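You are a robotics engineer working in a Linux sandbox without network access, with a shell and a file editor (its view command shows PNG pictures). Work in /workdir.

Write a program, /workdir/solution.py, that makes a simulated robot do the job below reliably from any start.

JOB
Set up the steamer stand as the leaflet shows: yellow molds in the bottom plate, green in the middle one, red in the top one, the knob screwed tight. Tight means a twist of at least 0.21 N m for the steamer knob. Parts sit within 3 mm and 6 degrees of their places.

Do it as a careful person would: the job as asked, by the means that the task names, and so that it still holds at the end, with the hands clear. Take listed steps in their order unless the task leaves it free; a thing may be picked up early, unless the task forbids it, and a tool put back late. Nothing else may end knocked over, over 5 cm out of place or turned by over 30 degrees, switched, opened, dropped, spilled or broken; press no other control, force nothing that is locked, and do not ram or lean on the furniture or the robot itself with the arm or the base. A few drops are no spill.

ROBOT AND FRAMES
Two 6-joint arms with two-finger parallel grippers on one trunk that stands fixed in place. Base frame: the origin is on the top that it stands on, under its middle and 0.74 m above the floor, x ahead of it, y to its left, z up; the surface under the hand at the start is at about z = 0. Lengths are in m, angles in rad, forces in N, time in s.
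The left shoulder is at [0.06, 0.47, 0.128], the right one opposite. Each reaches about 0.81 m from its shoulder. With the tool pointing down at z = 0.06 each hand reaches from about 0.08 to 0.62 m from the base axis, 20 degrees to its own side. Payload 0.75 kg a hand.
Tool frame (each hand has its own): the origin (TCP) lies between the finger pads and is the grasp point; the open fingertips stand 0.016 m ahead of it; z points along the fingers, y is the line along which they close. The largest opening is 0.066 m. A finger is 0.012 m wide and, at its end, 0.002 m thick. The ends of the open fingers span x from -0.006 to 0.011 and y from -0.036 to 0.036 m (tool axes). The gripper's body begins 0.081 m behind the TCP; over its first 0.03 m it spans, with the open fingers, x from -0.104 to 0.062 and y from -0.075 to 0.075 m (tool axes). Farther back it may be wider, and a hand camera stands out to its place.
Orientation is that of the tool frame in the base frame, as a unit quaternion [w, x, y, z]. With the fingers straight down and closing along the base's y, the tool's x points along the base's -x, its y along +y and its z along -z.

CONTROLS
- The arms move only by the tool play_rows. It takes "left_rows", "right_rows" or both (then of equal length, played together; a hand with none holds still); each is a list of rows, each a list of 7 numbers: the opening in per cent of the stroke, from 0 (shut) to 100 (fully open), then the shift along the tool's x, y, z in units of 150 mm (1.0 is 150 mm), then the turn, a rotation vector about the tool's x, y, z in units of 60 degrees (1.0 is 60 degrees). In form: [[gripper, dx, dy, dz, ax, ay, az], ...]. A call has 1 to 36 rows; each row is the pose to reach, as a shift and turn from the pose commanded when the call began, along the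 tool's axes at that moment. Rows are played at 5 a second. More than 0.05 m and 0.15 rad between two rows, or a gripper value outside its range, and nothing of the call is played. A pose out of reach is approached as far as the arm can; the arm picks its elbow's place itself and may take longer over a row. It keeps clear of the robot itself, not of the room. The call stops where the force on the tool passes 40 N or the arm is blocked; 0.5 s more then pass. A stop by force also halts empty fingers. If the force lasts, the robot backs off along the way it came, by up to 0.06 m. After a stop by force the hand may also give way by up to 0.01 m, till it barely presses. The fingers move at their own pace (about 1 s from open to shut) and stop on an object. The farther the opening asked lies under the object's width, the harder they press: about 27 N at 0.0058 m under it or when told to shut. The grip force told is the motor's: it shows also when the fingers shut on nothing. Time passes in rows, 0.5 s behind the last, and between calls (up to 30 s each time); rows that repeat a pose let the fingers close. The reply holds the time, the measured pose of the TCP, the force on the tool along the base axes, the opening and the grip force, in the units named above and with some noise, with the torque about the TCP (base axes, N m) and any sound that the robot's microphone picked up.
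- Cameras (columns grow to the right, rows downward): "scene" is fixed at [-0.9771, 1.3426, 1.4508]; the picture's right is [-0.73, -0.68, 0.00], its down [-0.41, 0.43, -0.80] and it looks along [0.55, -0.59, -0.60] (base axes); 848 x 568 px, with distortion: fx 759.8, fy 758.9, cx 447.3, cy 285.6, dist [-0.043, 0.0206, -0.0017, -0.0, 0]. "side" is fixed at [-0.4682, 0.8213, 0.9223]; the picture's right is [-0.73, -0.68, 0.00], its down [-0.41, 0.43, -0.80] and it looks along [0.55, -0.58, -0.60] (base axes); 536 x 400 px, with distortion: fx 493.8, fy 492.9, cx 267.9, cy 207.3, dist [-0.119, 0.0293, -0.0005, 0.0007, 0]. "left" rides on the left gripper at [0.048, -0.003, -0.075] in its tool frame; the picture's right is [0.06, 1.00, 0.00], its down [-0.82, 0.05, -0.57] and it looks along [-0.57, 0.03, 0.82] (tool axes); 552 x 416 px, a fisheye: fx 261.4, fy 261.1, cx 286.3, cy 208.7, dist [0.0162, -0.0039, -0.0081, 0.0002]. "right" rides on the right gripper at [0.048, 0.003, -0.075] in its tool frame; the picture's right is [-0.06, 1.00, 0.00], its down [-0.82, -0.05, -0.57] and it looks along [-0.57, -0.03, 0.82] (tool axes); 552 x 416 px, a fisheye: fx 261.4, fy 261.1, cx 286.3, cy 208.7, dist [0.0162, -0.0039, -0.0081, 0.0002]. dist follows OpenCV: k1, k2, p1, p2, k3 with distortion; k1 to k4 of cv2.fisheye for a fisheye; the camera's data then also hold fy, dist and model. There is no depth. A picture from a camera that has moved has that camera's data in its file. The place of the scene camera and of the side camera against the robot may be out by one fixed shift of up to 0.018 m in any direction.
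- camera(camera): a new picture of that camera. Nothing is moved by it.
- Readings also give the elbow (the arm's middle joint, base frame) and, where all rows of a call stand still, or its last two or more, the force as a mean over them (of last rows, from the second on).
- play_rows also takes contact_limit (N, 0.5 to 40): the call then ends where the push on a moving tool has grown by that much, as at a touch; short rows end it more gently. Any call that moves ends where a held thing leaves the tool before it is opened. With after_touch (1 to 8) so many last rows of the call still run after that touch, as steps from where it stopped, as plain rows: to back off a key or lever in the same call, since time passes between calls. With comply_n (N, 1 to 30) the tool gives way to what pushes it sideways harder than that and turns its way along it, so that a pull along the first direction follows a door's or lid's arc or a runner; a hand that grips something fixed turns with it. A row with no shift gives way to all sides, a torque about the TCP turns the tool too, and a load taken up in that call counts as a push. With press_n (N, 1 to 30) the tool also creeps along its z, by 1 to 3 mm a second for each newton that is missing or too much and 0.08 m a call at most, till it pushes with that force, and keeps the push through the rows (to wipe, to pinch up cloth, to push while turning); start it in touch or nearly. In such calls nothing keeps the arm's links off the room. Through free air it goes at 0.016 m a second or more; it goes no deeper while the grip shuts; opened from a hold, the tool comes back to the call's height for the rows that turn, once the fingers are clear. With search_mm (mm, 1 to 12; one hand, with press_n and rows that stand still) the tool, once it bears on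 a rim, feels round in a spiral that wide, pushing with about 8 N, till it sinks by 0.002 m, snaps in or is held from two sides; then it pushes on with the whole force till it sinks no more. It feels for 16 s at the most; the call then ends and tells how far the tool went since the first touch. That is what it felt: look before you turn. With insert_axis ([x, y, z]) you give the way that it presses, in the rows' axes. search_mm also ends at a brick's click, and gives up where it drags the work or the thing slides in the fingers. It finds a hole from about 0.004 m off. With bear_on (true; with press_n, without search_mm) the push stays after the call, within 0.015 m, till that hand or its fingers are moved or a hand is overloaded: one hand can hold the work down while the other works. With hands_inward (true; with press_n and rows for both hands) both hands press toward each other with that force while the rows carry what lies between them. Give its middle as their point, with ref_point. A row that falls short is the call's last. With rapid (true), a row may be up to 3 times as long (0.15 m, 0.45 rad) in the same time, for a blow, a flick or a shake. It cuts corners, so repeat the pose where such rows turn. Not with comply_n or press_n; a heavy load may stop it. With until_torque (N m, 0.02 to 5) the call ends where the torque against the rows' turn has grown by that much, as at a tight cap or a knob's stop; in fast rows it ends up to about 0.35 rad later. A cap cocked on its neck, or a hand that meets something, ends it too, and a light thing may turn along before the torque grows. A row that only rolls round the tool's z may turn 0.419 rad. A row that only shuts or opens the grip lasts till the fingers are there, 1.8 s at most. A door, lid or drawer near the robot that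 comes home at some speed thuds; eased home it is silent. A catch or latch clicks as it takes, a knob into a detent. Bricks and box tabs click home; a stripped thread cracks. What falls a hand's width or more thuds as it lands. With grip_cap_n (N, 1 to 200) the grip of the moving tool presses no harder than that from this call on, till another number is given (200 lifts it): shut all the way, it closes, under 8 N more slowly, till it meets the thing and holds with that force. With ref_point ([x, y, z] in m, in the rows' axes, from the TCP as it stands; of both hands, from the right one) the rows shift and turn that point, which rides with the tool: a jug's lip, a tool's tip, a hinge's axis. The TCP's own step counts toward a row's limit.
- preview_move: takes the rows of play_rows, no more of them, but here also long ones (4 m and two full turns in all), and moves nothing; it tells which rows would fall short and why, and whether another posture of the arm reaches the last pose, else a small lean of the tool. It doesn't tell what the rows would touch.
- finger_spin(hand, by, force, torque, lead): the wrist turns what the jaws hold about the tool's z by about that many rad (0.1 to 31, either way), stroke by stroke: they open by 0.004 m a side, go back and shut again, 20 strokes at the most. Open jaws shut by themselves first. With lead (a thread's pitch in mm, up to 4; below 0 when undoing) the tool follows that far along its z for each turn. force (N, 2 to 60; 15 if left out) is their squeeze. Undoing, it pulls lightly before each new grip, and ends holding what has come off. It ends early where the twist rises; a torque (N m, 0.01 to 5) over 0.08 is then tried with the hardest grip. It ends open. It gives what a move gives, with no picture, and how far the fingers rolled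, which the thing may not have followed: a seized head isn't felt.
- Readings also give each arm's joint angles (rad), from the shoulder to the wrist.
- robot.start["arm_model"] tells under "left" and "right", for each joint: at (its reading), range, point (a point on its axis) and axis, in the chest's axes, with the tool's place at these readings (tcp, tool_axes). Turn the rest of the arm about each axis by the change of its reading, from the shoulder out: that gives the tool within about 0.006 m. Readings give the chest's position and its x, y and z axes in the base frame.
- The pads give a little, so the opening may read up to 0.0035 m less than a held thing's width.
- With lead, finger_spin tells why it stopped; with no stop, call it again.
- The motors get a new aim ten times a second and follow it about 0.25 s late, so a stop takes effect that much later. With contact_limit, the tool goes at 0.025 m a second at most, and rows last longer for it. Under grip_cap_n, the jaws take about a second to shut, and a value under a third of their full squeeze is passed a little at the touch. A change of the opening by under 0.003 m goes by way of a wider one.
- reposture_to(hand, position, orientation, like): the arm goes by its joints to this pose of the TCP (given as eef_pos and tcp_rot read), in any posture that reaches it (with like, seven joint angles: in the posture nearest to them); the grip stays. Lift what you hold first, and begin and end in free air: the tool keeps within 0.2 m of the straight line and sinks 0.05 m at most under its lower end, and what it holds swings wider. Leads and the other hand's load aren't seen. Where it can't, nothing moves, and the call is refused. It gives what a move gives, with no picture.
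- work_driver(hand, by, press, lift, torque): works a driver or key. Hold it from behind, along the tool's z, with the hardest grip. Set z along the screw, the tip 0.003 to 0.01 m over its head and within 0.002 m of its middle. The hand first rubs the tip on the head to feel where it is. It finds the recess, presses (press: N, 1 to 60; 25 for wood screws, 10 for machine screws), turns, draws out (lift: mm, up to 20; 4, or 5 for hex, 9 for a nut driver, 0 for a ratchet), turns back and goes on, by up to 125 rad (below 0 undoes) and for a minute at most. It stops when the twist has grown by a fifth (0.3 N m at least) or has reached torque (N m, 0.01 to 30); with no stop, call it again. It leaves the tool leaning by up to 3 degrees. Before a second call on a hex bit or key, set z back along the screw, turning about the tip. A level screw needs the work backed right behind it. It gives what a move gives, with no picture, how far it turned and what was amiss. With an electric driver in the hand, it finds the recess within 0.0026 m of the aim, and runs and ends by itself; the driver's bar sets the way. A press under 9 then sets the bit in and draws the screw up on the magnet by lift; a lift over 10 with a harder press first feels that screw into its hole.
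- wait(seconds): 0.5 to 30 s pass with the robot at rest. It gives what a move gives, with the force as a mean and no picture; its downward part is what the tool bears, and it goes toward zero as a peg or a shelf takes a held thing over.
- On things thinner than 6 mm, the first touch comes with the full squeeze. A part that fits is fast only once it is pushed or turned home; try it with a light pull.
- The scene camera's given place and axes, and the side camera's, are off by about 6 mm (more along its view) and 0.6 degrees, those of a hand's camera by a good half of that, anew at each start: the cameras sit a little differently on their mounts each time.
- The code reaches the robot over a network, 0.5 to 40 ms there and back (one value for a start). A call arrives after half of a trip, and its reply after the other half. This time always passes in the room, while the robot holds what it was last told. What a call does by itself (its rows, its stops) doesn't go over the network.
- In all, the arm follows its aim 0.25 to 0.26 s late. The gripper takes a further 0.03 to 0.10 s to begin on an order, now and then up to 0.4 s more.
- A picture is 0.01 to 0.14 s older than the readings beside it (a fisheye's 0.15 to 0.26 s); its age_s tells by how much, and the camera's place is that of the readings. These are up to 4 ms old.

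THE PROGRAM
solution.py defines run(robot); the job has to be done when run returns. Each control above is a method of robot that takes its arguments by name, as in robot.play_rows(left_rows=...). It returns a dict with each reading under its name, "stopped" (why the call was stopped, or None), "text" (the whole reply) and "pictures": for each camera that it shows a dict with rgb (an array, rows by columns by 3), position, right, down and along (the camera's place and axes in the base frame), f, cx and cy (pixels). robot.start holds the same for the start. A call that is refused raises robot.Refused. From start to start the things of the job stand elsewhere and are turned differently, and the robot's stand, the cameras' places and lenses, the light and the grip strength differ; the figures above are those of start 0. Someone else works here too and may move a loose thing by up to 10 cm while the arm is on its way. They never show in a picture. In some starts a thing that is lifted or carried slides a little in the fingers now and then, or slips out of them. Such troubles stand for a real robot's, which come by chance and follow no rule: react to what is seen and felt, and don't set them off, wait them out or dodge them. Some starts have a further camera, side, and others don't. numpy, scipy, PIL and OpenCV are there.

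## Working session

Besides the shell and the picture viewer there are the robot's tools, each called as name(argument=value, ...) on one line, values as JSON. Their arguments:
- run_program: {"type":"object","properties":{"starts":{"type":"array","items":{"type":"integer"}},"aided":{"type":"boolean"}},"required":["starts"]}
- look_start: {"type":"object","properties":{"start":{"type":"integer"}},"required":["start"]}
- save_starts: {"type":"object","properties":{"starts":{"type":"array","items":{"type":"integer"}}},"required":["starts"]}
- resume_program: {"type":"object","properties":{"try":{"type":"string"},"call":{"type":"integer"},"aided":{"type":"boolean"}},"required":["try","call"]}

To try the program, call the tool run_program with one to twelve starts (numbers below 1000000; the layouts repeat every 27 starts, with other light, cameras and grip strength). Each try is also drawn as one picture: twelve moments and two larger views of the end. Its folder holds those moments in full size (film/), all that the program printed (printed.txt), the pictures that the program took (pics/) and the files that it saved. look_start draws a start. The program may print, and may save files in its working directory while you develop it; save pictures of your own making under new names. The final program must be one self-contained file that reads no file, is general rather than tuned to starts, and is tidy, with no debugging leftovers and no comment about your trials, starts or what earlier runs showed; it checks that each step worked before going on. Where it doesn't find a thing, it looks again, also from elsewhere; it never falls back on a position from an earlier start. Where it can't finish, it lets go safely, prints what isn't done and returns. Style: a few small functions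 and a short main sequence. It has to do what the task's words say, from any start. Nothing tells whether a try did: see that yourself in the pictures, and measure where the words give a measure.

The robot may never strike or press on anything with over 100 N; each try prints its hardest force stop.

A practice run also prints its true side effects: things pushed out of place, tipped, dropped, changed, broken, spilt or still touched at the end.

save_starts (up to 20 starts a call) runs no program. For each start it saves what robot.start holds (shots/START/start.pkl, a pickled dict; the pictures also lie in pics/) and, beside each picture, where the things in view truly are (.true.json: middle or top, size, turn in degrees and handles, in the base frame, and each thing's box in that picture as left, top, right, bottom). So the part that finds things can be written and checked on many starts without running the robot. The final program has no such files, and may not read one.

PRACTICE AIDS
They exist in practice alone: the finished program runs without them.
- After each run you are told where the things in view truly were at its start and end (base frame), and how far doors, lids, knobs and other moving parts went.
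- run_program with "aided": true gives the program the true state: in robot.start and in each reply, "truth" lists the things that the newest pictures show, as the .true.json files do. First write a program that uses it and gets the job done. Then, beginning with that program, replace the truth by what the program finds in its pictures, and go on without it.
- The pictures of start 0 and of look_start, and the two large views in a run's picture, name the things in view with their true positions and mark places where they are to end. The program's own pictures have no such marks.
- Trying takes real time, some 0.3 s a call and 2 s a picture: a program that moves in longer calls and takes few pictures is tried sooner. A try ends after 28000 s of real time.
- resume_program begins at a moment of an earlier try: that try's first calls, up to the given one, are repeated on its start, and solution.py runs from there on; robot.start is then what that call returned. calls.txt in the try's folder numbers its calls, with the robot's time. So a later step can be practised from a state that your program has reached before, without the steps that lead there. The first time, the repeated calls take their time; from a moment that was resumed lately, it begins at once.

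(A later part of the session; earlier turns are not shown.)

```bash
cd /workdir; cat > lay.py <<'E'
import json,glob,pickle,numpy as np
import matplotlib
E
python3 lay.py; python3 -c "
import json,glob,pickle,numpy as np
for s in range(40):
    T={}
    for f in glob.glob(f'shots/{s}/pics/*.true.json'):
        for t in json.load(open(f))['things']: T[(t['name'],tuple(t['centre']))]=t
    st=pickle.load(open(f'shots/{s}/start.pkl','rb'))
    print('==',s,st['left_eef_pos'],st['right_eef_pos'],st['chest position'],st['arm_model']['left']['point'][0],st['arm_model']['right']['point'][0],{c:(p['position'].round(2).tolist(),p['rgb'].shape[:2],p['f']) for c,p in st['pictures'].items() if c!='right'})
    nm=0
    for (n,c),t in sorted(T.items()):
        if n=='batter mold':
            nm+=1
            if nm>1: continue
        print('   ',n,c,t['size'],t['yaw'],t['tilt'],t['foot_top_z'])
    print('    molds',nm)
" | head -340
```

```text
== 0 [0.3289, 0.1273, 0.2168] [0.3688, -0.1942, 0.2178] [0.0, -0.0001, 0.1279] [0.06, 0.47, -0.048] [0.06, -0.47, -0.048] {'scene': ([-0.98, 1.34, 1.45], (568, 848), 759.8), 'left': ([0.28, 0.12, 0.29], (416, 552), 261.4), 'side': ([-0.47, 0.82, 0.92], (400, 536), 493.8)}
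    batter mold (0.233, -0.234, 0.024) [0.044, 0.042, 0.027] -95.0 0 [0.01, 0.037]
    steamer foot (0.223, 0.068, 0.091) [0.116, 0.116, 0.181] 30.0 0 [0.0, 0.181]
    steamer knob (0.296, -0.311, 0.028) [0.033, 0.032, 0.035] -95.0 0 [0.01, 0.045]
    steamer mold board (0.305, -0.207, 0.005) [0.28, 0.22, 0.01] -95.0 0 [0.0, 0.01]
    steamer plate (0.201, 0.259, 0.033) [0.132, 0.132, 0.045] 29.0 0 [0.01, 0.055]
    steamer plate (0.217, 0.468, 0.033) [0.132, 0.132, 0.045] -179.0 0 [0.01, 0.055]
    steamer plate (0.399, 0.347, 0.033) [0.132, 0.132, 0.045] -32.0 0 [0.01, 0.055]
    steamer stand leaflet (0.586, -0.038, 0.133) [0.42, 0.193, 0.265] -87.0 0 [0.0, 0.265]
    molds 9
== 1 [0.3283, 0.1304, 0.2487] [0.3258, -0.1337, 0.2172] [0.0, 0.0001, 0.1281] [0.06, 0.47, -0.048] [0.06, -0.47, -0.048] {'scene': ([0.31, 0.84, 0.62], (568, 848), 637.6), 'left': ([0.28, 0.13, 0.32], (416, 552), 261.4), 'side': ([-0.13, 0.38, 1.32], (400, 536), 493.8)}
    batter mold (0.195, -0.193, 0.024) [0.044, 0.042, 0.027] -101.0 0 [0.01, 0.037]
    steamer foot (0.206, 0.064, 0.091) [0.116, 0.116, 0.181] -96.0 0 [0.0, 0.181]
    steamer knob (0.25, -0.276, 0.028) [0.033, 0.032, 0.035] -101.0 0 [0.01, 0.045]
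    steamer mold board (0.271, -0.173, 0.005) [0.28, 0.22, 0.01] -101.0 0 [0.0, 0.01]
    steamer plate (0.226, 0.296, 0.033) [0.132, 0.132, 0.045] -90.0 0 [0.01, 0.055]
    steamer plate (0.226, 0.444, 0.033) [0.132, 0.132, 0.045] -90.0 0 [0.01, 0.055]
    steamer plate (0.356, 0.37, 0.033) [0.132, 0.132, 0.045] -30.0 0 [0.01, 0.055]
    steamer stand leaflet (0.556, 0.072, 0.133) [0.42, 0.193, 0.265] -90.0 0 [0.0, 0.265]
    molds 9
== 2 [0.3413, 0.0866, 0.2166] [0.3707, -0.1913, 0.2175] [-0.0001, -0.0001, 0.1281] [0.06, 0.47, -0.048] [0.06, -0.47, -0.048] {'scene': ([-0.43, 0.71, 1.52], (568, 848), 759.8), 'left': ([0.29, 0.08, 0.29], (416, 552), 261.4), 'side': ([-1.01, 1.29, 1.38], (400, 536), 493.8)}
    batter mold (0.179, -0.148, 0.014) [0.044, 0.042, 0.027] -100.0 0 [0.0, 0.027]
    steamer foot (0.241, 0.049, 0.091) [0.116, 0.116, 0.181] 8.0 0 [0.0, 0.181]
    steamer knob (0.347, -0.368, 0.028) [0.033, 0.032, 0.035] -87.0 0 [0.01, 0.045]
    steamer mold board (0.342, -0.263, 0.005) [0.28, 0.22, 0.01] -87.0 0 [0.0, 0.01]
    steamer plate (0.186, 0.225, 0.03) [0.132, 0.132, 0.045] 101.0 7 [-0.002, 0.062]
    steamer plate (0.276, 0.394, 0.033) [0.132, 0.132, 0.045] -90.0 0 [0.01, 0.055]
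    steamer plate (0.406, 0.32, 0.033) [0.132, 0.132, 0.045] -30.0 0 [0.01, 0.055]
    steamer stand leaflet (0.595, -0.06, 0.133) [0.42, 0.193, 0.265] -87.0 0 [0.0, 0.265]
    molds 9
== 3 [0.3405, 0.0911, 0.2163] [0.3542, -0.2212, 0.2178] [-0.0, 0.0, 0.1279] [0.06, 0.47, -0.048] [0.06, -0.47, -0.048] {'scene': ([-0.24, 0.87, 1.51], (568, 848), 759.8), 'left': ([0.29, 0.09, 0.29], (416, 552), 261.4), 'side': ([-0.02, 0.49, 0.9], (400, 536), 367.4)}
    batter mold (0.248, -0.162, 0.024) [0.044, 0.042, 0.027] -86.0 0 [0.01, 0.037]
    steamer foot (0.262, -0.001, 0.091) [0.116, 0.116, 0.181] -36.0 0 [0.0, 0.181]
    steamer knob (0.332, -0.362, 0.028) [0.033, 0.032, 0.035] -86.0 0 [0.01, 0.045]
    steamer mold board (0.325, -0.257, 0.005) [0.28, 0.22, 0.01] -86.0 0 [0.0, 0.01]
    steamer plate (0.197, 0.221, 0.032) [0.132, 0.132, 0.045] -125.0 8 [-0.004, 0.067]
    steamer plate (0.276, 0.394, 0.033) [0.132, 0.132, 0.045] -90.0 0 [0.01, 0.055]
    steamer plate (0.406, 0.32, 0.033) [0.132, 0.132, 0.045] -30.0 0 [0.01, 0.055]
    steamer stand leaflet (0.605, 0.03, 0.133) [0.42, 0.193, 0.265] -90.0 0 [0.0, 0.265]
    molds 9
== 4 [0.3427, 0.0798, 0.2155] [0.3907, -0.2724, 0.2179] [0.0, 0.0, 0.128] [0.06, 0.47, -0.048] [0.06, -0.47, -0.048] {'scene': ([-0.4, 0.88, 0.86], (568, 848), 759.8), 'left': ([0.3, 0.08, 0.29], (416, 552), 261.4), 'side': ([-0.12, 0.31, 1.34], (400, 536), 493.8)}
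    batter mold (0.166, -0.129, 0.024) [0.044, 0.042, 0.027] 174.0 0 [0.01, 0.037]
    steamer foot (0.176, 0.076, 0.091) [0.116, 0.116, 0.181] 109.0 0 [0.0, 0.181]
    steamer knob (0.243, -0.356, 0.028) [0.033, 0.032, 0.035] -98.0 0 [0.01, 0.045]
    steamer mold board (0.257, -0.252, 0.005) [0.28, 0.22, 0.01] -98.0 0 [0.0, 0.01]
    steamer plate (0.226, 0.246, 0.033) [0.132, 0.132, 0.045] -90.0 0 [0.01, 0.055]
    steamer plate (0.226, 0.394, 0.033) [0.132, 0.132, 0.045] -90.0 0 [0.01, 0.055]
    steamer plate (0.356, 0.32, 0.033) [0.132, 0.132, 0.045] -30.0 0 [0.01, 0.055]
    steamer stand leaflet (0.567, 0.016, 0.133) [0.42, 0.193, 0.265] -89.0 0 [0.0, 0.265]
    molds 9
== 5 [0.3164, 0.1591, 0.2877] [0.3226, -0.1414, 0.2173] [-0.0001, 0.0003, 0.1279] [0.06, 0.47, -0.048] [0.06, -0.47, -0.048] {'scene': ([0.58, 0.78, 0.62], (568, 848), 688.3), 'left': ([0.27, 0.15, 0.36], (416, 552), 261.4), 'side': ([-0.41, 0.83, 1.48], (400, 536), 493.8)}
    batter mold (0.194, -0.158, 0.018) [0.044, 0.042, 0.027] 21.0 59 [-0.012, 0.048]
    steamer foot (0.303, 0.082, 0.091) [0.116, 0.116, 0.181] 51.0 0 [0.0, 0.181]
    steamer knob (0.319, -0.303, 0.028) [0.033, 0.032, 0.035] -90.0 0 [0.01, 0.045]
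    steamer mold board (0.319, -0.198, 0.005) [0.28, 0.22, 0.01] -90.0 0 [0.0, 0.01]
    steamer plate (0.276, 0.296, 0.033) [0.132, 0.132, 0.045] -90.0 0 [0.01, 0.055]
    steamer plate (0.276, 0.444, 0.033) [0.132, 0.132, 0.045] -90.0 0 [0.01, 0.055]
    steamer plate (0.406, 0.37, 0.033) [0.132, 0.132, 0.045] -30.0 0 [0.01, 0.055]
    steamer plate board (0.34, 0.37, 0.005) [0.29, 0.27, 0.01] -90.0 0 [0.0, 0.01]
    molds 9
== 6 [0.3228, 0.1423, 0.2172] [0.3244, -0.1356, 0.217] [-0.0001, 0.0, 0.1281] [0.06, 0.47, -0.048] [0.06, -0.47, -0.048] {'scene': ([-0.16, -0.33, 0.88], (568, 848), 759.8), 'left': ([0.28, 0.14, 0.29], (416, 552), 261.4), 'side': ([-0.04, 0.62, 0.88], (400, 536), 354.8)}
    batter mold (0.135, -0.104, 0.014) [0.044, 0.042, 0.027] -84.0 0 [0.0, 0.027]
    steamer foot (0.245, 0.051, 0.091) [0.116, 0.116, 0.181] -162.0 0 [0.0, 0.181]
    steamer knob (0.29, -0.315, 0.028) [0.033, 0.032, 0.035] -90.0 0 [0.01, 0.045]
    steamer mold board (0.29, -0.21, 0.005) [0.28, 0.22, 0.01] -90.0 0 [0.0, 0.01]
    steamer plate (0.236, 0.48, 0.033) [0.132, 0.132, 0.045] -88.0 0 [0.01, 0.055]
    steamer plate (0.241, 0.332, 0.033) [0.132, 0.132, 0.045] -88.0 0 [0.01, 0.055]
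    steamer plate (0.369, 0.41, 0.033) [0.132, 0.132, 0.045] -28.0 0 [0.01, 0.055]
    steamer stand leaflet (0.538, 0.024, 0.133) [0.42, 0.193, 0.265] -95.0 0 [0.0, 0.265]
    molds 9
== 7 [0.3486, 0.0468, 0.2155] [0.3293, -0.2574, 0.2394] [0.0, 0.0001, 0.128] [0.06, 0.47, -0.048] [0.06, -0.47, -0.048] {'scene': ([-0.15, 0.87, 0.97], (568, 848), 759.8), 'left': ([0.3, 0.04, 0.29], (416, 552), 261.4), 'side': ([-0.53, 0.74, 1.44], (400, 536), 493.8)}
    batter mold (0.2, -0.196, 0.014) [0.044, 0.042, 0.027] -90.0 0 [0.0, 0.027]
    steamer foot (0.197, -0.049, 0.091) [0.116, 0.116, 0.181] 129.0 0 [0.0, 0.181]
    steamer knob (0.34, -0.415, 0.028) [0.033, 0.032, 0.035] -90.0 0 [0.01, 0.045]
    steamer mold board (0.34, -0.31, 0.005) [0.28, 0.22, 0.01] -90.0 0 [0.0, 0.01]
    steamer plate (0.276, 0.196, 0.033) [0.132, 0.132, 0.045] -90.0 0 [0.01, 0.055]
    steamer plate (0.276, 0.344, 0.033) [0.132, 0.132, 0.045] -90.0 0 [0.01, 0.055]
    steamer plate (0.406, 0.27, 0.033) [0.132, 0.132, 0.045] -30.0 0 [0.01, 0.055]
    steamer stand leaflet (0.606, 0.004, 0.133) [0.42, 0.193, 0.265] -90.0 0 [0.0, 0.265]
    molds 9
== 8 [0.3408, 0.0901, 0.2425] [0.3258, -0.2626, 0.2938] [-0.0001, 0.0001, 0.1279] [0.06, 0.47, -0.048] [0.06, -0.47, -0.048] {'scene': ([0.61, -0.55, 0.78], (568, 848), 608.8), 'left': ([0.29, 0.09, 0.32], (416, 552), 261.4), 'side': ([0.03, -0.03, 1.06], (400, 536), 493.8)}
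    batter mold (0.248, -0.199, 0.024) [0.044, 0.042, 0.027] -80.0 0 [0.01, 0.037]
    steamer foot (0.391, 0.038, 0.091) [0.116, 0.116, 0.181] 162.0 0 [0.0, 0.181]
    steamer knob (0.351, -0.39, 0.028) [0.033, 0.032, 0.035] -80.0 0 [0.01, 0.045]
    steamer mold board (0.333, -0.286, 0.005) [0.28, 0.22, 0.01] -80.0 0 [0.0, 0.01]
    steamer plate (0.182, 0.151, 0.031) [0.132, 0.132, 0.045] -121.0 7 [-0.003, 0.064]
    steamer plate (0.278, 0.373, 0.033) [0.132, 0.132, 0.045] -98.0 0 [0.01, 0.055]
    steamer plate (0.396, 0.281, 0.033) [0.132, 0.132, 0.045] -38.0 0 [0.01, 0.055]
    steamer plate board (0.33, 0.291, 0.005) [0.29, 0.27, 0.01] -98.0 0 [0.0, 0.01]
    molds 9
== 9 [0.3334, 0.1145, 0.2167] [0.3632, -0.2683, 0.2184] [0.0001, 0.0, 0.1281] [0.06, 0.47, -0.048] [0.06, -0.47, -0.048] {'scene': ([-0.32, 1.01, 1.41], (568, 848), 759.8), 'left': ([0.29, 0.11, 0.29], (416, 552), 261.4), 'side': ([-0.1, -0.43, 0.85], (400, 536), 493.8)}
    batter mold (0.196, -0.145, 0.019) [0.044, 0.042, 0.027] -53.0 38 [-0.011, 0.048]
    steamer foot (0.319, -0.005, 0.091) [0.116, 0.116, 0.181] 71.0 0 [0.0, 0.181]
    steamer knob (0.315, -0.36, 0.028) [0.033, 0.032, 0.035] -91.0 0 [0.01, 0.045]
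    steamer mold board (0.316, -0.255, 0.005) [0.28, 0.22, 0.01] -91.0 0 [0.0, 0.01]
    steamer plate (0.222, 0.427, 0.033) [0.132, 0.132, 0.045] 3.0 0 [0.01, 0.055]
    steamer plate (0.282, 0.252, 0.033) [0.132, 0.132, 0.045] -86.0 0 [0.01, 0.055]
    steamer plate (0.406, 0.335, 0.033) [0.132, 0.132, 0.045] -26.0 0 [0.01, 0.055]
    steamer plate board (0.341, 0.33, 0.005) [0.29, 0.27, 0.01] -86.0 0 [0.0, 0.01]
    molds 9
== 10 [0.3338, 0.1148, 0.2165] [0.3202, -0.1474, 0.2175] [-0.0001, 0.0001, 0.128] [0.06, 0.47, -0.048] [0.06, -0.47, -0.048] {'scene': ([0.77, 0.57, 0.77], (568, 848), 635.7), 'left': ([0.29, 0.11, 0.29], (416, 552), 261.4), 'side': ([0.09, 0.03, 1.08], (400, 536), 443.1)}
    batter mold (0.256, -0.275, 0.024) [0.044, 0.042, 0.027] -96.0 0 [0.01, 0.037]
    steamer foot (0.349, -0.003, 0.091) [0.116, 0.116, 0.181] -153.0 0 [0.0, 0.181]
    steamer knob (0.337, -0.346, 0.028) [0.033, 0.032, 0.035] 38.0 0 [0.01, 0.045]
    steamer mold board (0.329, -0.248, 0.005) [0.28, 0.22, 0.01] -96.0 0 [0.0, 0.01]
    steamer plate (0.211, 0.444, 0.033) [0.132, 0.132, 0.045] 93.0 0 [0.01, 0.055]
    steamer plate (0.301, 0.216, 0.032) [0.132, 0.132, 0.045] -4.0 9 [-0.001, 0.065]
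    steamer plate (0.475, 0.397, 0.033) [0.132, 0.132, 0.045] 83.0 0 [0.01, 0.055]
    steamer stand leaflet (0.612, 0.043, 0.133) [0.42, 0.193, 0.265] -92.0 0 [0.0, 0.265]
    molds 9
== 11 [0.3379, 0.1008, 0.2164] [0.3341, -0.2508, 0.2666] [-0.0, -0.0001, 0.128] [0.06, 0.47, -0.048] [0.06, -0.47, -0.048] {'scene': ([-0.48, 0.85, 1.48], (568, 848), 759.8), 'left': ([0.29, 0.1, 0.29], (416, 552), 261.4), 'side': ([0.03, 0.6, 0.9], (400, 536), 352.8)}
    batter mold (0.241, -0.189, 0.024) [0.044, 0.042, 0.027] -80.0 0 [0.01, 0.037]
    steamer foot (0.149, 0.068, 0.091) [0.116, 0.116, 0.181] -48.0 0 [0.0, 0.181]
    steamer knob (0.345, -0.38, 0.028) [0.033, 0.032, 0.035] -80.0 0 [0.01, 0.045]
    steamer mold board (0.327, -0.276, 0.005) [0.28, 0.22, 0.01] -80.0 0 [0.0, 0.01]
    steamer plate (0.277, 0.419, 0.033) [0.132, 0.132, 0.045] -88.0 0 [0.01, 0.055]
    steamer plate (0.282, 0.271, 0.033) [0.132, 0.132, 0.045] -88.0 0 [0.01, 0.055]
    steamer plate (0.409, 0.349, 0.033) [0.132, 0.132, 0.045] -28.0 0 [0.01, 0.055]
    steamer stand leaflet (0.608, 0.03, 0.133) [0.42, 0.193, 0.265] -89.0 0 [0.0, 0.265]
    molds 9
== 12 [0.3482, 0.0512, 0.2152] [0.4013, -0.3089, 0.2434] [0.0, 0.0001, 0.128] [0.06, 0.47, -0.048] [0.06, -0.47, -0.048] {'scene': ([-0.17, 0.66, 1.2], (568, 848), 759.8), 'left': ([0.3, 0.05, 0.29], (416, 552), 261.4), 'side': ([0.74, 0.34, 0.92], (400, 536), 404.5)}
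    batter mold (0.253, -0.23, 0.024) [0.044, 0.042, 0.027] -84.0 0 [0.01, 0.037]
    steamer foot (0.407, -0.057, 0.091) [0.116, 0.116, 0.181] -32.0 0 [0.0, 0.181]
    steamer knob (0.344, -0.426, 0.028) [0.033, 0.032, 0.035] -84.0 0 [0.01, 0.045]
    steamer mold board (0.333, -0.322, 0.005) [0.28, 0.22, 0.01] -84.0 0 [0.0, 0.01]
    steamer plate (0.193, 0.198, 0.031) [0.132, 0.132, 0.045] -21.0 8 [-0.003, 0.065]
    steamer plate (0.245, 0.402, 0.033) [0.132, 0.132, 0.045] 15.0 0 [0.01, 0.055]
    steamer plate (0.469, 0.319, 0.033) [0.132, 0.132, 0.045] -89.0 0 [0.01, 0.055]
    steamer stand leaflet (0.609, -0.044, 0.133) [0.42, 0.193, 0.265] -89.0 0 [0.0, 0.265]
    molds 9
== 13 [0.3402, 0.0921, 0.2165] [0.3618, -0.2074, 0.2172] [0.0001, 0.0, 0.128] [0.06, 0.47, -0.048] [0.06, -0.47, -0.048] {'scene': ([-0.3, 0.57, 0.62], (568, 848), 759.8), 'left': ([0.29, 0.09, 0.29], (416, 552), 261.4), 'side': ([-1.1, 1.32, 1.22], (400, 536), 493.8)}
    batter mold (0.252, -0.158, 0.024) [0.044, 0.042, 0.027] -87.0 0 [0.01, 0.037]
    steamer foot (0.388, 0.033, 0.091) [0.116, 0.116, 0.181] -112.0 0 [0.0, 0.181]
    steamer knob (0.332, -0.359, 0.028) [0.033, 0.032, 0.035] -87.0 0 [0.01, 0.045]
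    steamer mold board (0.327, -0.255, 0.005) [0.28, 0.22, 0.01] -87.0 0 [0.0, 0.01]
    steamer plate (0.209, 0.237, 0.033) [0.132, 0.132, 0.045] 1.0 0 [0.01, 0.055]
    steamer plate (0.276, 0.394, 0.033) [0.132, 0.132, 0.045] -90.0 0 [0.01, 0.055]
    steamer plate (0.406, 0.32, 0.033) [0.132, 0.132, 0.045] -30.0 0 [0.01, 0.055]
    steamer plate board (0.34, 0.32, 0.005) [0.29, 0.27, 0.01] -90.0 0 [0.0, 0.01]
    molds 9
== 14 [0.3375, 0.1053, 0.2627] [0.317, -0.1545, 0.2178] [-0.0, 0.0, 0.1278] [0.06, 0.47, -0.048] [0.06, -0.47, -0.048] {'scene': ([-0.65, 0.99, 1.24], (568, 848), 759.8), 'left': ([0.29, 0.1, 0.34], (416, 552), 261.4), 'side': ([-0.25, 0.57, 0.76], (400, 536), 486.7)}
    batter mold (0.18, -0.087, 0.018) [0.044, 0.042, 0.027] -39.0 59 [-0.012, 0.048]
    steamer foot (0.237, 0.032, 0.091) [0.116, 0.116, 0.181] -81.0 0 [0.0, 0.181]
    steamer knob (0.26, -0.324, 0.028) [0.033, 0.032, 0.035] -101.0 0 [0.01, 0.045]
    steamer mold board (0.281, -0.222, 0.005) [0.28, 0.22, 0.01] -101.0 0 [0.0, 0.01]
    steamer plate (0.159, 0.286, 0.033) [0.132, 0.132, 0.045] 13.0 0 [0.01, 0.055]
    steamer plate (0.226, 0.444, 0.033) [0.132, 0.132, 0.045] -90.0 0 [0.01, 0.055]
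    steamer plate (0.356, 0.37, 0.033) [0.132, 0.132, 0.045] -30.0 0 [0.01, 0.055]
    steamer stand leaflet (0.553, 0.054, 0.133) [0.42, 0.193, 0.265] -89.0 0 [0.0, 0.265]
    molds 9
== 15 [0.331, 0.1218, 0.2166] [0.4115, -0.2829, 0.2176] [-0.0001, 0.0, 0.128] [0.06, 0.47, -0.048] [0.06, -0.47, -0.048] {'scene': ([-0.48, 1.02, 1.31], (568, 848), 759.8), 'left': ([0.28, 0.12, 0.29], (416, 552), 261.4), 'side': ([-0.18, 0.6, 0.76], (400, 536), 490.3)}
    batter mold (0.172, -0.148, 0.014) [0.044, 0.042, 0.027] 83.0 0 [0.0, 0.027]
    steamer foot (0.158, 0.048, 0.091) [0.116, 0.116, 0.181] 43.0 0 [0.0, 0.181]
    steamer knob (0.341, -0.35, 0.028) [0.033, 0.032, 0.035] -88.0 0 [0.01, 0.045]
    steamer mold board (0.338, -0.245, 0.005) [0.28, 0.22, 0.01] -88.0 0 [0.0, 0.01]
< truncated lines 156-184 >
... [0.01, 0.045]
    steamer mold board (0.247, -0.226, 0.005) [0.28, 0.22, 0.01] -90.0 0 [0.0, 0.01]
    steamer plate (0.226, 0.296, 0.033) [0.132, 0.132, 0.045] -90.0 0 [0.01, 0.055]
    steamer plate (0.226, 0.444, 0.033) [0.132, 0.132, 0.045] -90.0 0 [0.01, 0.055]
    steamer plate (0.356, 0.37, 0.033) [0.132, 0.132, 0.045] -30.0 0 [0.01, 0.055]
    steamer stand leaflet (0.561, 0.055, 0.133) [0.42, 0.193, 0.265] -88.0 0 [0.0, 0.265]
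    molds 9
== 19 [0.3166, 0.1574, 0.257] [0.3173, -0.1526, 0.2172] [0.0, 0.0002, 0.128] [0.06, 0.47, -0.048] [0.06, -0.47, -0.048] {'scene': ([-0.65, 1.04, 1.13], (568, 848), 759.8), 'left': ([0.27, 0.15, 0.33], (416, 552), 261.4), 'side': ([0.53, -0.6, 0.69], (400, 536), 400.4)}
    batter mold (0.172, -0.143, 0.014) [0.044, 0.042, 0.027] -114.0 0 [0.0, 0.027]
    steamer foot (0.381, 0.074, 0.091) [0.116, 0.116, 0.181] 168.0 0 [0.0, 0.181]
    steamer knob (0.336, -0.328, 0.028) [0.033, 0.032, 0.035] -91.0 0 [0.01, 0.045]
    steamer mold board (0.338, -0.223, 0.005) [0.28, 0.22, 0.01] -91.0 0 [0.0, 0.01]
    steamer plate (0.28, 0.43, 0.033) [0.132, 0.132, 0.045] -87.0 0 [0.01, 0.055]
    steamer plate (0.288, 0.282, 0.033) [0.132, 0.132, 0.045] -87.0 0 [0.01, 0.055]
    steamer plate (0.414, 0.363, 0.033) [0.132, 0.132, 0.045] -27.0 0 [0.01, 0.055]
    steamer plate board (0.348, 0.36, 0.005) [0.29, 0.27, 0.01] -87.0 0 [0.0, 0.01]
    molds 9
== 20 [0.3487, 0.0495, 0.2156] [0.2867, -0.2071, 0.2939] [0.0, -0.0, 0.1279] [0.06, 0.47, -0.048] [0.06, -0.47, -0.048] {'scene': ([-0.19, 0.74, 1.11], (568, 848), 759.8), 'left': ([0.3, 0.05, 0.29], (416, 552), 261.4), 'side': ([0.58, -0.56, 0.74], (400, 536), 427.9)}
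    batter mold (0.229, -0.285, 0.024) [0.044, 0.042, 0.027] -95.0 0 [0.01, 0.037]
    steamer foot (0.204, 0.01, 0.091) [0.116, 0.116, 0.181] 40.0 0 [0.0, 0.181]
    steamer knob (0.292, -0.362, 0.028) [0.033, 0.032, 0.035] -95.0 0 [0.01, 0.045]
    steamer mold board (0.301, -0.257, 0.005) [0.28, 0.22, 0.01] -95.0 0 [0.0, 0.01]
    steamer plate (0.276, 0.246, 0.033) [0.132, 0.132, 0.045] -90.0 0 [0.01, 0.055]
    steamer plate (0.276, 0.394, 0.033) [0.132, 0.132, 0.045] -90.0 0 [0.01, 0.055]
    steamer plate (0.406, 0.32, 0.033) [0.132, 0.132, 0.045] -30.0 0 [0.01, 0.055]
    steamer stand leaflet (0.605, 0.03, 0.133) [0.42, 0.193, 0.265] -90.0 0 [0.0, 0.265]
    molds 9
== 21 [0.3404, 0.0926, 0.2163] [0.3056, -0.1757, 0.2442] [-0.0001, -0.0001, 0.128] [0.06, 0.47, -0.048] [0.06, -0.47, -0.048] {'scene': ([-0.11, 0.61, 0.78], (568, 848), 588.6), 'left': ([0.29, 0.09, 0.29], (416, 552), 261.4), 'side': ([0.11, -0.64, 0.68], (400, 536), 423.4)}
    batter mold (0.232, -0.249, 0.024) [0.044, 0.042, 0.027] -101.0 0 [0.01, 0.037]
    steamer foot (0.252, 0.047, 0.091) [0.116, 0.116, 0.181] 142.0 0 [0.0, 0.181]
    steamer knob (0.287, -0.332, 0.028) [0.033, 0.032, 0.035] -101.0 0 [0.01, 0.045]
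    steamer mold board (0.307, -0.229, 0.005) [0.28, 0.22, 0.01] -101.0 0 [0.0, 0.01]
    steamer plate (0.227, 0.256, 0.033) [0.132, 0.132, 0.045] 77.0 0 [0.01, 0.055]
    steamer plate (0.276, 0.427, 0.033) [0.132, 0.132, 0.045] -86.0 0 [0.01, 0.055]
    steamer plate (0.411, 0.361, 0.033) [0.132, 0.132, 0.045] -26.0 0 [0.01, 0.055]
    steamer stand leaflet (0.609, 0.015, 0.133) [0.42, 0.193, 0.265] -91.0 0 [0.0, 0.265]
    molds 9
== 22 [0.3421, 0.0857, 0.2161] [0.3098, -0.1682, 0.2515] [0.0, 0.0001, 0.1279] [0.06, 0.47, -0.048] [0.06, -0.47, -0.048] {'scene': ([-0.23, 0.75, 1.15], (568, 848), 759.8), 'left': ([0.3, 0.08, 0.29], (416, 552), 261.4), 'side': ([0.66, 0.75, 0.68], (400, 536), 488.5)}
    batter mold (0.199, -0.125, 0.014) [0.044, 0.042, 0.027] -98.0 0 [0.0, 0.027]
    steamer foot (0.344, 0.046, 0.091) [0.116, 0.116, 0.181] -138.0 0 [0.0, 0.181]
    steamer knob (0.329, -0.343, 0.028) [0.033, 0.032, 0.035] -91.0 0 [0.01, 0.045]
    steamer mold board (0.331, -0.238, 0.005) [0.28, 0.22, 0.01] -91.0 0 [0.0, 0.01]
    steamer plate (0.218, 0.463, 0.033) [0.132, 0.132, 0.045] 78.0 0 [0.01, 0.055]
    steamer plate (0.276, 0.246, 0.033) [0.132, 0.132, 0.045] -90.0 0 [0.01, 0.055]
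    steamer plate (0.406, 0.32, 0.033) [0.132, 0.132, 0.045] -30.0 0 [0.01, 0.055]
    steamer stand leaflet (0.607, 0.004, 0.133) [0.42, 0.193, 0.265] -92.0 0 [0.0, 0.265]
    molds 9
== 23 [0.3503, 0.0378, 0.2155] [0.3534, -0.2676, 0.2507] [-0.0001, -0.0001, 0.1279] [0.06, 0.47, -0.048] [0.06, -0.47, -0.048] {'scene': ([-0.36, 0.85, 1.44], (568, 848), 759.8), 'left': ([0.3, 0.03, 0.29], (416, 552), 261.4), 'side': ([0.72, 0.34, 0.87], (400, 536), 438.7)}
    batter mold (0.267, -0.319, 0.024) [0.044, 0.042, 0.027] -92.0 0 [0.01, 0.037]
    steamer foot (0.357, -0.031, 0.091) [0.116, 0.116, 0.181] -54.0 0 [0.0, 0.181]
    steamer knob (0.335, -0.392, 0.028) [0.033, 0.032, 0.035] -92.0 0 [0.01, 0.045]
    steamer mold board (0.338, -0.287, 0.005) [0.28, 0.22, 0.01] -92.0 0 [0.0, 0.01]
    steamer plate (0.206, 0.346, 0.033) [0.132, 0.132, 0.045] -94.0 0 [0.01, 0.055]
    steamer plate (0.276, 0.196, 0.033) [0.132, 0.132, 0.045] -90.0 0 [0.01, 0.055]
    steamer plate (0.406, 0.27, 0.033) [0.132, 0.132, 0.045] -30.0 0 [0.01, 0.055]
    steamer stand leaflet (0.608, -0.066, 0.133) [0.42, 0.193, 0.265] -87.0 0 [0.0, 0.265]
    molds 9
== 24 [0.3336, 0.1152, 0.2579] [0.3151, -0.1582, 0.2179] [0.0001, 0.0001, 0.1279] [0.06, 0.47, -0.048] [0.06, -0.47, -0.048] {'scene': ([0.08, -0.47, 0.91], (568, 848), 634.2), 'left': ([0.29, 0.11, 0.33], (416, 552), 261.4), 'side': ([-0.25, 0.89, 1.51], (400, 536), 493.8)}
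    batter mold (0.217, -0.131, 0.018) [0.044, 0.042, 0.027] 12.0 59 [-0.012, 0.048]
    steamer foot (0.193, 0.055, 0.091) [0.116, 0.116, 0.181] 158.0 0 [0.0, 0.181]
    steamer knob (0.324, -0.369, 0.028) [0.033, 0.032, 0.035] -97.0 0 [0.01, 0.045]
    steamer mold board (0.336, -0.265, 0.005) [0.28, 0.22, 0.01] -97.0 0 [0.0, 0.01]
    steamer plate (0.276, 0.246, 0.033) [0.132, 0.132, 0.045] -90.0 0 [0.01, 0.055]
    steamer plate (0.276, 0.394, 0.033) [0.132, 0.132, 0.045] -90.0 0 [0.01, 0.055]
    steamer plate (0.406, 0.32, 0.033) [0.132, 0.132, 0.045] -30.0 0 [0.01, 0.055]
    steamer plate board (0.34, 0.32, 0.005) [0.29, 0.27, 0.01] -90.0 0 [0.0, 0.01]
    molds 9
== 25 [0.343, 0.0789, 0.2158] [0.3093, -0.1696, 0.2904] [0.0002, -0.0, 0.1278] [0.06, 0.47, -0.048] [0.06, -0.47, -0.048] {'scene': ([-0.35, 0.85, 0.96], (568, 848), 759.8), 'left': ([0.3, 0.07, 0.29], (416, 552), 261.4), 'side': ([0.77, 0.92, 0.86], (400, 536), 493.8)}
    batter mold (0.181, -0.149, 0.014) [0.044, 0.042, 0.027] 94.0 0 [0.0, 0.027]
    steamer foot (0.153, 0.06, 0.091) [0.116, 0.116, 0.181] -148.0 0 [0.0, 0.181]
    steamer knob (0.342, -0.352, 0.028) [0.033, 0.032, 0.035] -88.0 0 [0.01, 0.045]
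    steamer mold board (0.339, -0.247, 0.005) [0.28, 0.22, 0.01] -88.0 0 [0.0, 0.01]
    steamer plate (0.276, 0.246, 0.033) [0.132, 0.132, 0.045] -90.0 0 [0.01, 0.055]
    steamer plate (0.276, 0.394, 0.033) [0.132, 0.132, 0.045] -90.0 0 [0.01, 0.055]
    steamer plate (0.406, 0.32, 0.033) [0.132, 0.132, 0.045] -30.0 0 [0.01, 0.055]
    steamer stand leaflet (0.605, 0.03, 0.133) [0.42, 0.193, 0.265] -90.0 0 [0.0, 0.265]
    molds 9
== 26 [0.3453, 0.069, 0.2161] [0.3052, -0.2865, 0.3189] [0.0001, 0.0, 0.1281] [0.06, 0.47, -0.048] [0.06, -0.47, -0.048] {'scene': ([-0.56, 1.02, 1.18], (568, 848), 759.8), 'left': ([0.3, 0.06, 0.29], (416, 552), 261.4), 'side': ([-0.6, -1.5, 1.48], (400, 536), 493.8)}
    batter mold (0.177, -0.171, 0.014) [0.044, 0.042, 0.027] 65.0 0 [0.0, 0.027]
    steamer foot (0.285, 0.004, 0.091) [0.116, 0.116, 0.181] -66.0 0 [0.0, 0.181]
    steamer knob (0.338, -0.425, 0.028) [0.033, 0.032, 0.035] -92.0 0 [0.01, 0.045]
    steamer plate (0.276, 0.196, 0.033) [0.132, 0.132, 0.045] -90.0 0 [0.01, 0.055]
    steamer plate (0.276, 0.344, 0.033) [0.132, 0.132, 0.045] -90.0 0 [0.01, 0.055]
    steamer plate (0.406, 0.27, 0.033) [0.132, 0.132, 0.045] -30.0 0 [0.01, 0.055]
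    steamer plate board (0.34, 0.27, 0.005) [0.29, 0.27, 0.01] -90.0 0 [0.0, 0.01]
    steamer stand leaflet (0.613, 0.032, 0.133) [0.42, 0.193, 0.265] -89.0 0 [0.0, 0.265]
    molds 9
== 27 [0.3139, 0.1623, 0.2416] [0.3177, -0.1514, 0.2174] [0.0, 0.0001, 0.1282] [0.06, 0.47, -0.048] [0.06, -0.47, -0.048] {'scene': ([-0.51, 0.94, 1.39], (568, 848), 759.8), 'left': ([0.27, 0.16, 0.32], (416, 552), 261.4), 'side': ([0.69, 0.51, 0.84], (400, 536), 443.6)}
    batter mold (0.233, -0.234, 0.024) [0.044, 0.042, 0.027] -95.0 0 [0.01, 0.037]
    steamer foot (0.223, 0.068, 0.091) [0.116, 0.116, 0.181] 30.0 0 [0.0, 0.181]
    steamer knob (0.296, -0.311, 0.028) [0.033, 0.032, 0.035] -95.0 0 [0.01, 0.045]
    steamer mold board (0.305, -0.207, 0.005) [0.28, 0.22, 0.01] -95.0 0 [0.0, 0.01]
    steamer plate (0.201, 0.259, 0.033) [0.132, 0.132, 0.045] 29.0 0 [0.01, 0.055]
    steamer plate (0.217, 0.468, 0.033) [0.132, 0.132, 0.045] -179.0 0 [0.01, 0.055]
    steamer plate (0.399, 0.347, 0.033) [0.132, 0.132, 0.045] -32.0 0 [0.01, 0.055]
    steamer plate board (0.333, 0.349, 0.005) [0.29, 0.27, 0.01] -92.0 0 [0.0, 0.01]
    molds 9
== 28 [0.3312, 0.1217, 0.2169] [0.3179, -0.152, 0.2177] [0.0001, -0.0001, 0.1281] [0.06, 0.47, -0.048] [0.06, -0.47, -0.048] {'scene': ([-0.17, -0.5, 0.66], (568, 848), 680.3), 'left': ([0.28, 0.12, 0.29], (416, 552), 261.4), 'side': ([-0.13, 0.12, 0.98], (400, 536), 493.8)}
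    batter mold (0.195, -0.193, 0.024) [0.044, 0.042, 0.027] -101.0 0 [0.01, 0.037]
    steamer foot (0.206, 0.064, 0.091) [0.116, 0.116, 0.181] -96.0 0 [0.0, 0.181]
    steamer knob (0.25, -0.276, 0.028) [0.033, 0.032, 0.035] -101.0 0 [0.01, 0.045]
    steamer mold board (0.271, -0.173, 0.005) [0.28, 0.22, 0.01] -101.0 0 [0.0, 0.01]
    steamer plate (0.226, 0.296, 0.033) [0.132, 0.132, 0.045] -90.0 0 [0.01, 0.055]
    steamer plate (0.226, 0.444, 0.033) [0.132, 0.132, 0.045] -90.0 0 [0.01, 0.055]
    steamer plate (0.356, 0.37, 0.033) [0.132, 0.132, 0.045] -30.0 0 [0.01, 0.055]
    steamer stand leaflet (0.556, 0.072, 0.133) [0.42, 0.193, 0.265] -90.0 0 [0.0, 0.265]
    molds 9
== 29 [0.3382, 0.0975, 0.2165] [0.3162, -0.155, 0.217] [0.0001, 0.0, 0.1282] [0.06, 0.47, -0.048] [0.06, -0.47, -0.048] {'scene': ([-0.37, 0.9, 0.83], (568, 848), 759.8), 'left': ([0.29, 0.09, 0.29], (416, 552), 261.4), 'side': ([0.75, 0.39, 0.83], (400, 536), 433.6)}
    batter mold (0.179, -0.148, 0.014) [0.044, 0.042, 0.027] -100.0 0 [0.0, 0.027]
    steamer foot (0.241, 0.049, 0.091) [0.116, 0.116, 0.181] 8.0 0 [0.0, 0.181]
    steamer knob (0.347, -0.368, 0.028) [0.033, 0.032, 0.035] -87.0 0 [0.01, 0.045]
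    steamer mold board (0.342, -0.263, 0.005) [0.28, 0.22, 0.01] -87.0 0 [0.0, 0.01]
    steamer plate (0.186, 0.225, 0.03) [0.132, 0.132, 0.045] 101.0 7 [-0.002, 0.062]
    steamer plate (0.276, 0.394, 0.033) [0.132, 0.132, 0.045] -90.0 0 [0.01, 0.055]
    steamer plate (0.406, 0.32, 0.033) [0.132, 0.132, 0.045] -30.0 0 [0.01, 0.055]
    steamer plate board (0.34, 0.32, 0.005) [0.29, 0.27, 0.01] -90.0 0 [0.0, 0.01]
    molds 9
== 30 [0.3494, 0.0461, 0.2155] [0.3253, -0.2626, 0.2506] [-0.0, 0.0001, 0.1281] [0.06, 0.47, -0.048] [0.06, -0.47, -0.048] {'scene': ([0.68, 0.67, 0.64], (568, 848), 721.4), 'left': ([0.3, 0.04, 0.29], (416, 552), 261.4), 'side': ([-1.07, -1.9, 1.59], (400, 536), 493.8)}
    batter mold (0.248, -0.162, 0.024) [0.044, 0.042, 0.027] -86.0 0 [0.01, 0.037]
    steamer foot (0.262, -0.001, 0.091) [0.116, 0.116, 0.181] -36.0 0 [0.0, 0.181]
    steamer knob (0.332, -0.362, 0.028) [0.033, 0.032, 0.035] -86.0 0 [0.01, 0.045]
    steamer mold board (0.325, -0.257, 0.005) [0.28, 0.22, 0.01] -86.0 0 [0.0, 0.01]
    steamer plate (0.197, 0.221, 0.032) [0.132, 0.132, 0.045] -125.0 8 [-0.004, 0.067]
    steamer plate (0.276, 0.394, 0.033) [0.132, 0.132, 0.045] -90.0 0 [0.01, 0.055]
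    steamer plate (0.406, 0.32, 0.033) [0.132, 0.132, 0.045] -30.0 0 [0.01, 0.055]
    steamer stand leaflet (0.605, 0.03, 0.133) [0.42, 0.193, 0.265] -90.0 0 [0.0, 0.265]
    molds 9
== 31 [0.3384, 0.0969, 0.216] [0.353, -0.2225, 0.2179] [0.0, 0.0, 0.128] [0.06, 0.47, -0.048] [0.06, -0.47, -0.048] {'scene': ([-0.42, 0.62, 1.07], (568, 848), 759.8), 'left': ([0.29, 0.09, 0.29], (416, 552), 261.4), 'side': ([-0.21, -0.4, 0.82], (400, 536), 493.8)}
    batter mold (0.166, -0.129, 0.024) [0.044, 0.042, 0.027] 174.0 0 [0.01, 0.037]
    steamer foot (0.176, 0.076, 0.091) [0.116, 0.116, 0.181] 109.0 0 [0.0, 0.181]
    steamer knob (0.243, -0.356, 0.028) [0.033, 0.032, 0.035] -98.0 0 [0.01, 0.045]
    steamer mold board (0.257, -0.252, 0.005) [0.28, 0.22, 0.01] -98.0 0 [0.0, 0.01]
    steamer plate (0.226, 0.246, 0.033) [0.132, 0.132, 0.045] -90.0 0 [0.01, 0.055]
    steamer plate (0.226, 0.394, 0.033) [0.132, 0.132, 0.045] -90.0 0 [0.01, 0.055]
    steamer plate (0.356, 0.32, 0.033) [0.132, 0.132, 0.045] -30.0 0 [0.01, 0.055]
    steamer stand leaflet (0.567, 0.016, 0.133) [0.42, 0.193, 0.265] -89.0 0 [0.0, 0.265]
    molds 9
== 32 [0.3157, 0.1609, 0.2778] [0.3358, -0.1043, 0.2161] [-0.0001, -0.0001, 0.128] [0.06, 0.47, -0.048] [0.06, -0.47, -0.048] {'scene': ([-0.23, 0.92, 1.51], (568, 848), 759.8), 'left': ([0.27, 0.16, 0.35], (416, 552), 261.4), 'side': ([0.75, 0.39, 0.84], (400, 536), 420.4)}
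    batter mold (0.194, -0.158, 0.018) [0.044, 0.042, 0.027] 21.0 59 [-0.012, 0.048]
    steamer foot (0.302, 0.082, 0.091) [0.116, 0.116, 0.181] 51.0 0 [0.0, 0.181]
    steamer knob (0.319, -0.303, 0.028) [0.033, 0.032, 0.035] -90.0 0 [0.01, 0.045]
    steamer mold board (0.319, -0.198, 0.005) [0.28, 0.22, 0.01] -90.0 0 [0.0, 0.01]
    steamer plate (0.276, 0.296, 0.033) [0.132, 0.132, 0.045] -90.0 0 [0.01, 0.055]
    steamer plate (0.276, 0.444, 0.033) [0.132, 0.132, 0.045] -90.0 0 [0.01, 0.055]
    steamer plate (0.406, 0.37, 0.033) [0.132, 0.132, 0.045] -30.0 0 [0.01, 0.055]
    steamer plate board (0.34, 0.37, 0.005) [0.29, 0.27, 0.01] -90.0 0 [0.0, 0.01]
    molds 9
== 33 [0.3191, 0.1511, 0.2175] [0.3267, -0.1295, 0.2175] [0.0001, 0.0, 0.128] [0.06, 0.47, -0.048] [0.06, -0.47, -0.048] {'scene': ([-0.46, 0.99, 1.4], (568, 848), 759.8), 'left': ([0.27, 0.15, 0.29], (416, 552), 261.4), 'side': ([-0.15, 0.59, 0.85], (400, 536), 383.3)}
    batter mold (0.135, -0.104, 0.014) [0.044, 0.042, 0.027] -84.0 0 [0.0, 0.027]
    steamer foot (0.245, 0.051, 0.091) [0.116, 0.116, 0.181] -162.0 0 [0.0, 0.181]
    steamer knob (0.29, -0.315, 0.028) [0.033, 0.032, 0.035] -90.0 0 [0.01, 0.045]
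    steamer mold board (0.29, -0.21, 0.005) [0.28, 0.22, 0.01] -90.0 0 [0.0, 0.01]
    steamer plate (0.236, 0.48, 0.033) [0.132, 0.132, 0.045] -88.0 0 [0.01, 0.055]
    steamer plate (0.241, 0.332, 0.033) [0.132, 0.132, 0.045] -88.0 0 [0.01, 0.055]
    steamer plate (0.369, 0.41, 0.033) [0.132, 0.132, 0.045] -28.0 0 [0.01, 0.055]
    steamer stand leaflet (0.538, 0.024, 0.133) [0.42, 0.193, 0.265] -95.0 0 [0.0, 0.265]
    molds 9Traceback (most recent call last):
  File "/workdir/lay.py", line 2, in <module>
    import matplotlib
ModuleNotFoundError: No module named 'matplotlib'
Exception ignored on flushing sys.stdout:
BrokenPipeError: [Errno 32] Broken pipe
```

```bash
cd /workdir; rm lay.py; mkdir -p dev; cat > dev/lay.py <<'E'
import json,glob,pickle,numpy as np,cv2
def truth(s):
    T={}
    for f in glob.glob(f'/workdir/shots/{s}/pics/*.true.json'):
        for t in json.load(open(f))['things']: T[(t['name'],tuple(t['centre']))]=t
    return list(T.values())
if __name__=='__main__':
  tiles=[]
  for s in range(27):
    im=np.full((230,400,3),255,np.uint8); k=340
    P=lambda x,y:(int(200-y*k),int(228-x*k))
    out=[]
    for t in sorted(truth(s),key=lambda t:-t['size'][0]):
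        c=t['centre']; n=t['name']
        if 'board' in n or 'leaf' in n:
            a=np.radians(t['yaw']);R=np.array([[np.cos(a),-np.sin(a)],[np.sin(a),np.cos(a)]])
            pts=[P(*(np.array(c[:2])+R@np.array([i*t['size'][0],j*t['size'][1]])/2)) for i,j in((1,1),(1,-1),(-1,-1),(-1,1))]
            cv2.polylines(im,[np.array(pts)],True,(0,120,200))
        else:
            col=(0,0,255) if t['tilt']>2 else {'batter mold':(0,150,0),'steamer foot':(255,0,0)}.get(n,(0,0,0))
            cv2.circle(im,P(*c[:2]),int(t['size'][0]/2*k),col,1,cv2.LINE_AA)
            if t['tilt']>0: out.append((n[-5:],t['tilt'],c[2]))
    cv2.putText(im,str(s),(2,20),0,.7,(0,0,0));cv2.rectangle(im,(0,0),(399,229),(0,0,0))
    tiles.append(im);print(s,out)
  tiles.append(tiles[0]*0)
  cv2.imwrite('/workdir/dev/lay.png',np.vstack([np.hstack(tiles[i*4:i*4+4]) for i in range(7)]))
E
python3 dev/lay.py
```

```text
0 []
1 [(' mold', 37, 0.019)]
2 [('plate', 7, 0.03)]
3 [('plate', 8, 0.032)]
4 [(' mold', 24, 0.018)]
5 [(' mold', 31, 0.018), (' mold', 59, 0.018)]
6 []
7 [(' mold', 59, 0.018)]
8 [('plate', 7, 0.031)]
9 [(' mold', 38, 0.019), (' mold', 23, 0.018), (' mold', 25, 0.018)]
10 [('plate', 9, 0.032), (' mold', 23, 0.018)]
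11 [(' mold', 32, 0.018)]
12 [('plate', 8, 0.031)]
13 []
14 [(' mold', 59, 0.018)]
15 [(' mold', 59, 0.018)]
16 []
17 []
18 []
19 []
20 []
21 []
22 []
23 []
24 [(' mold', 59, 0.018)]
25 []
26 [(' mold', 24, 0.018)]
```

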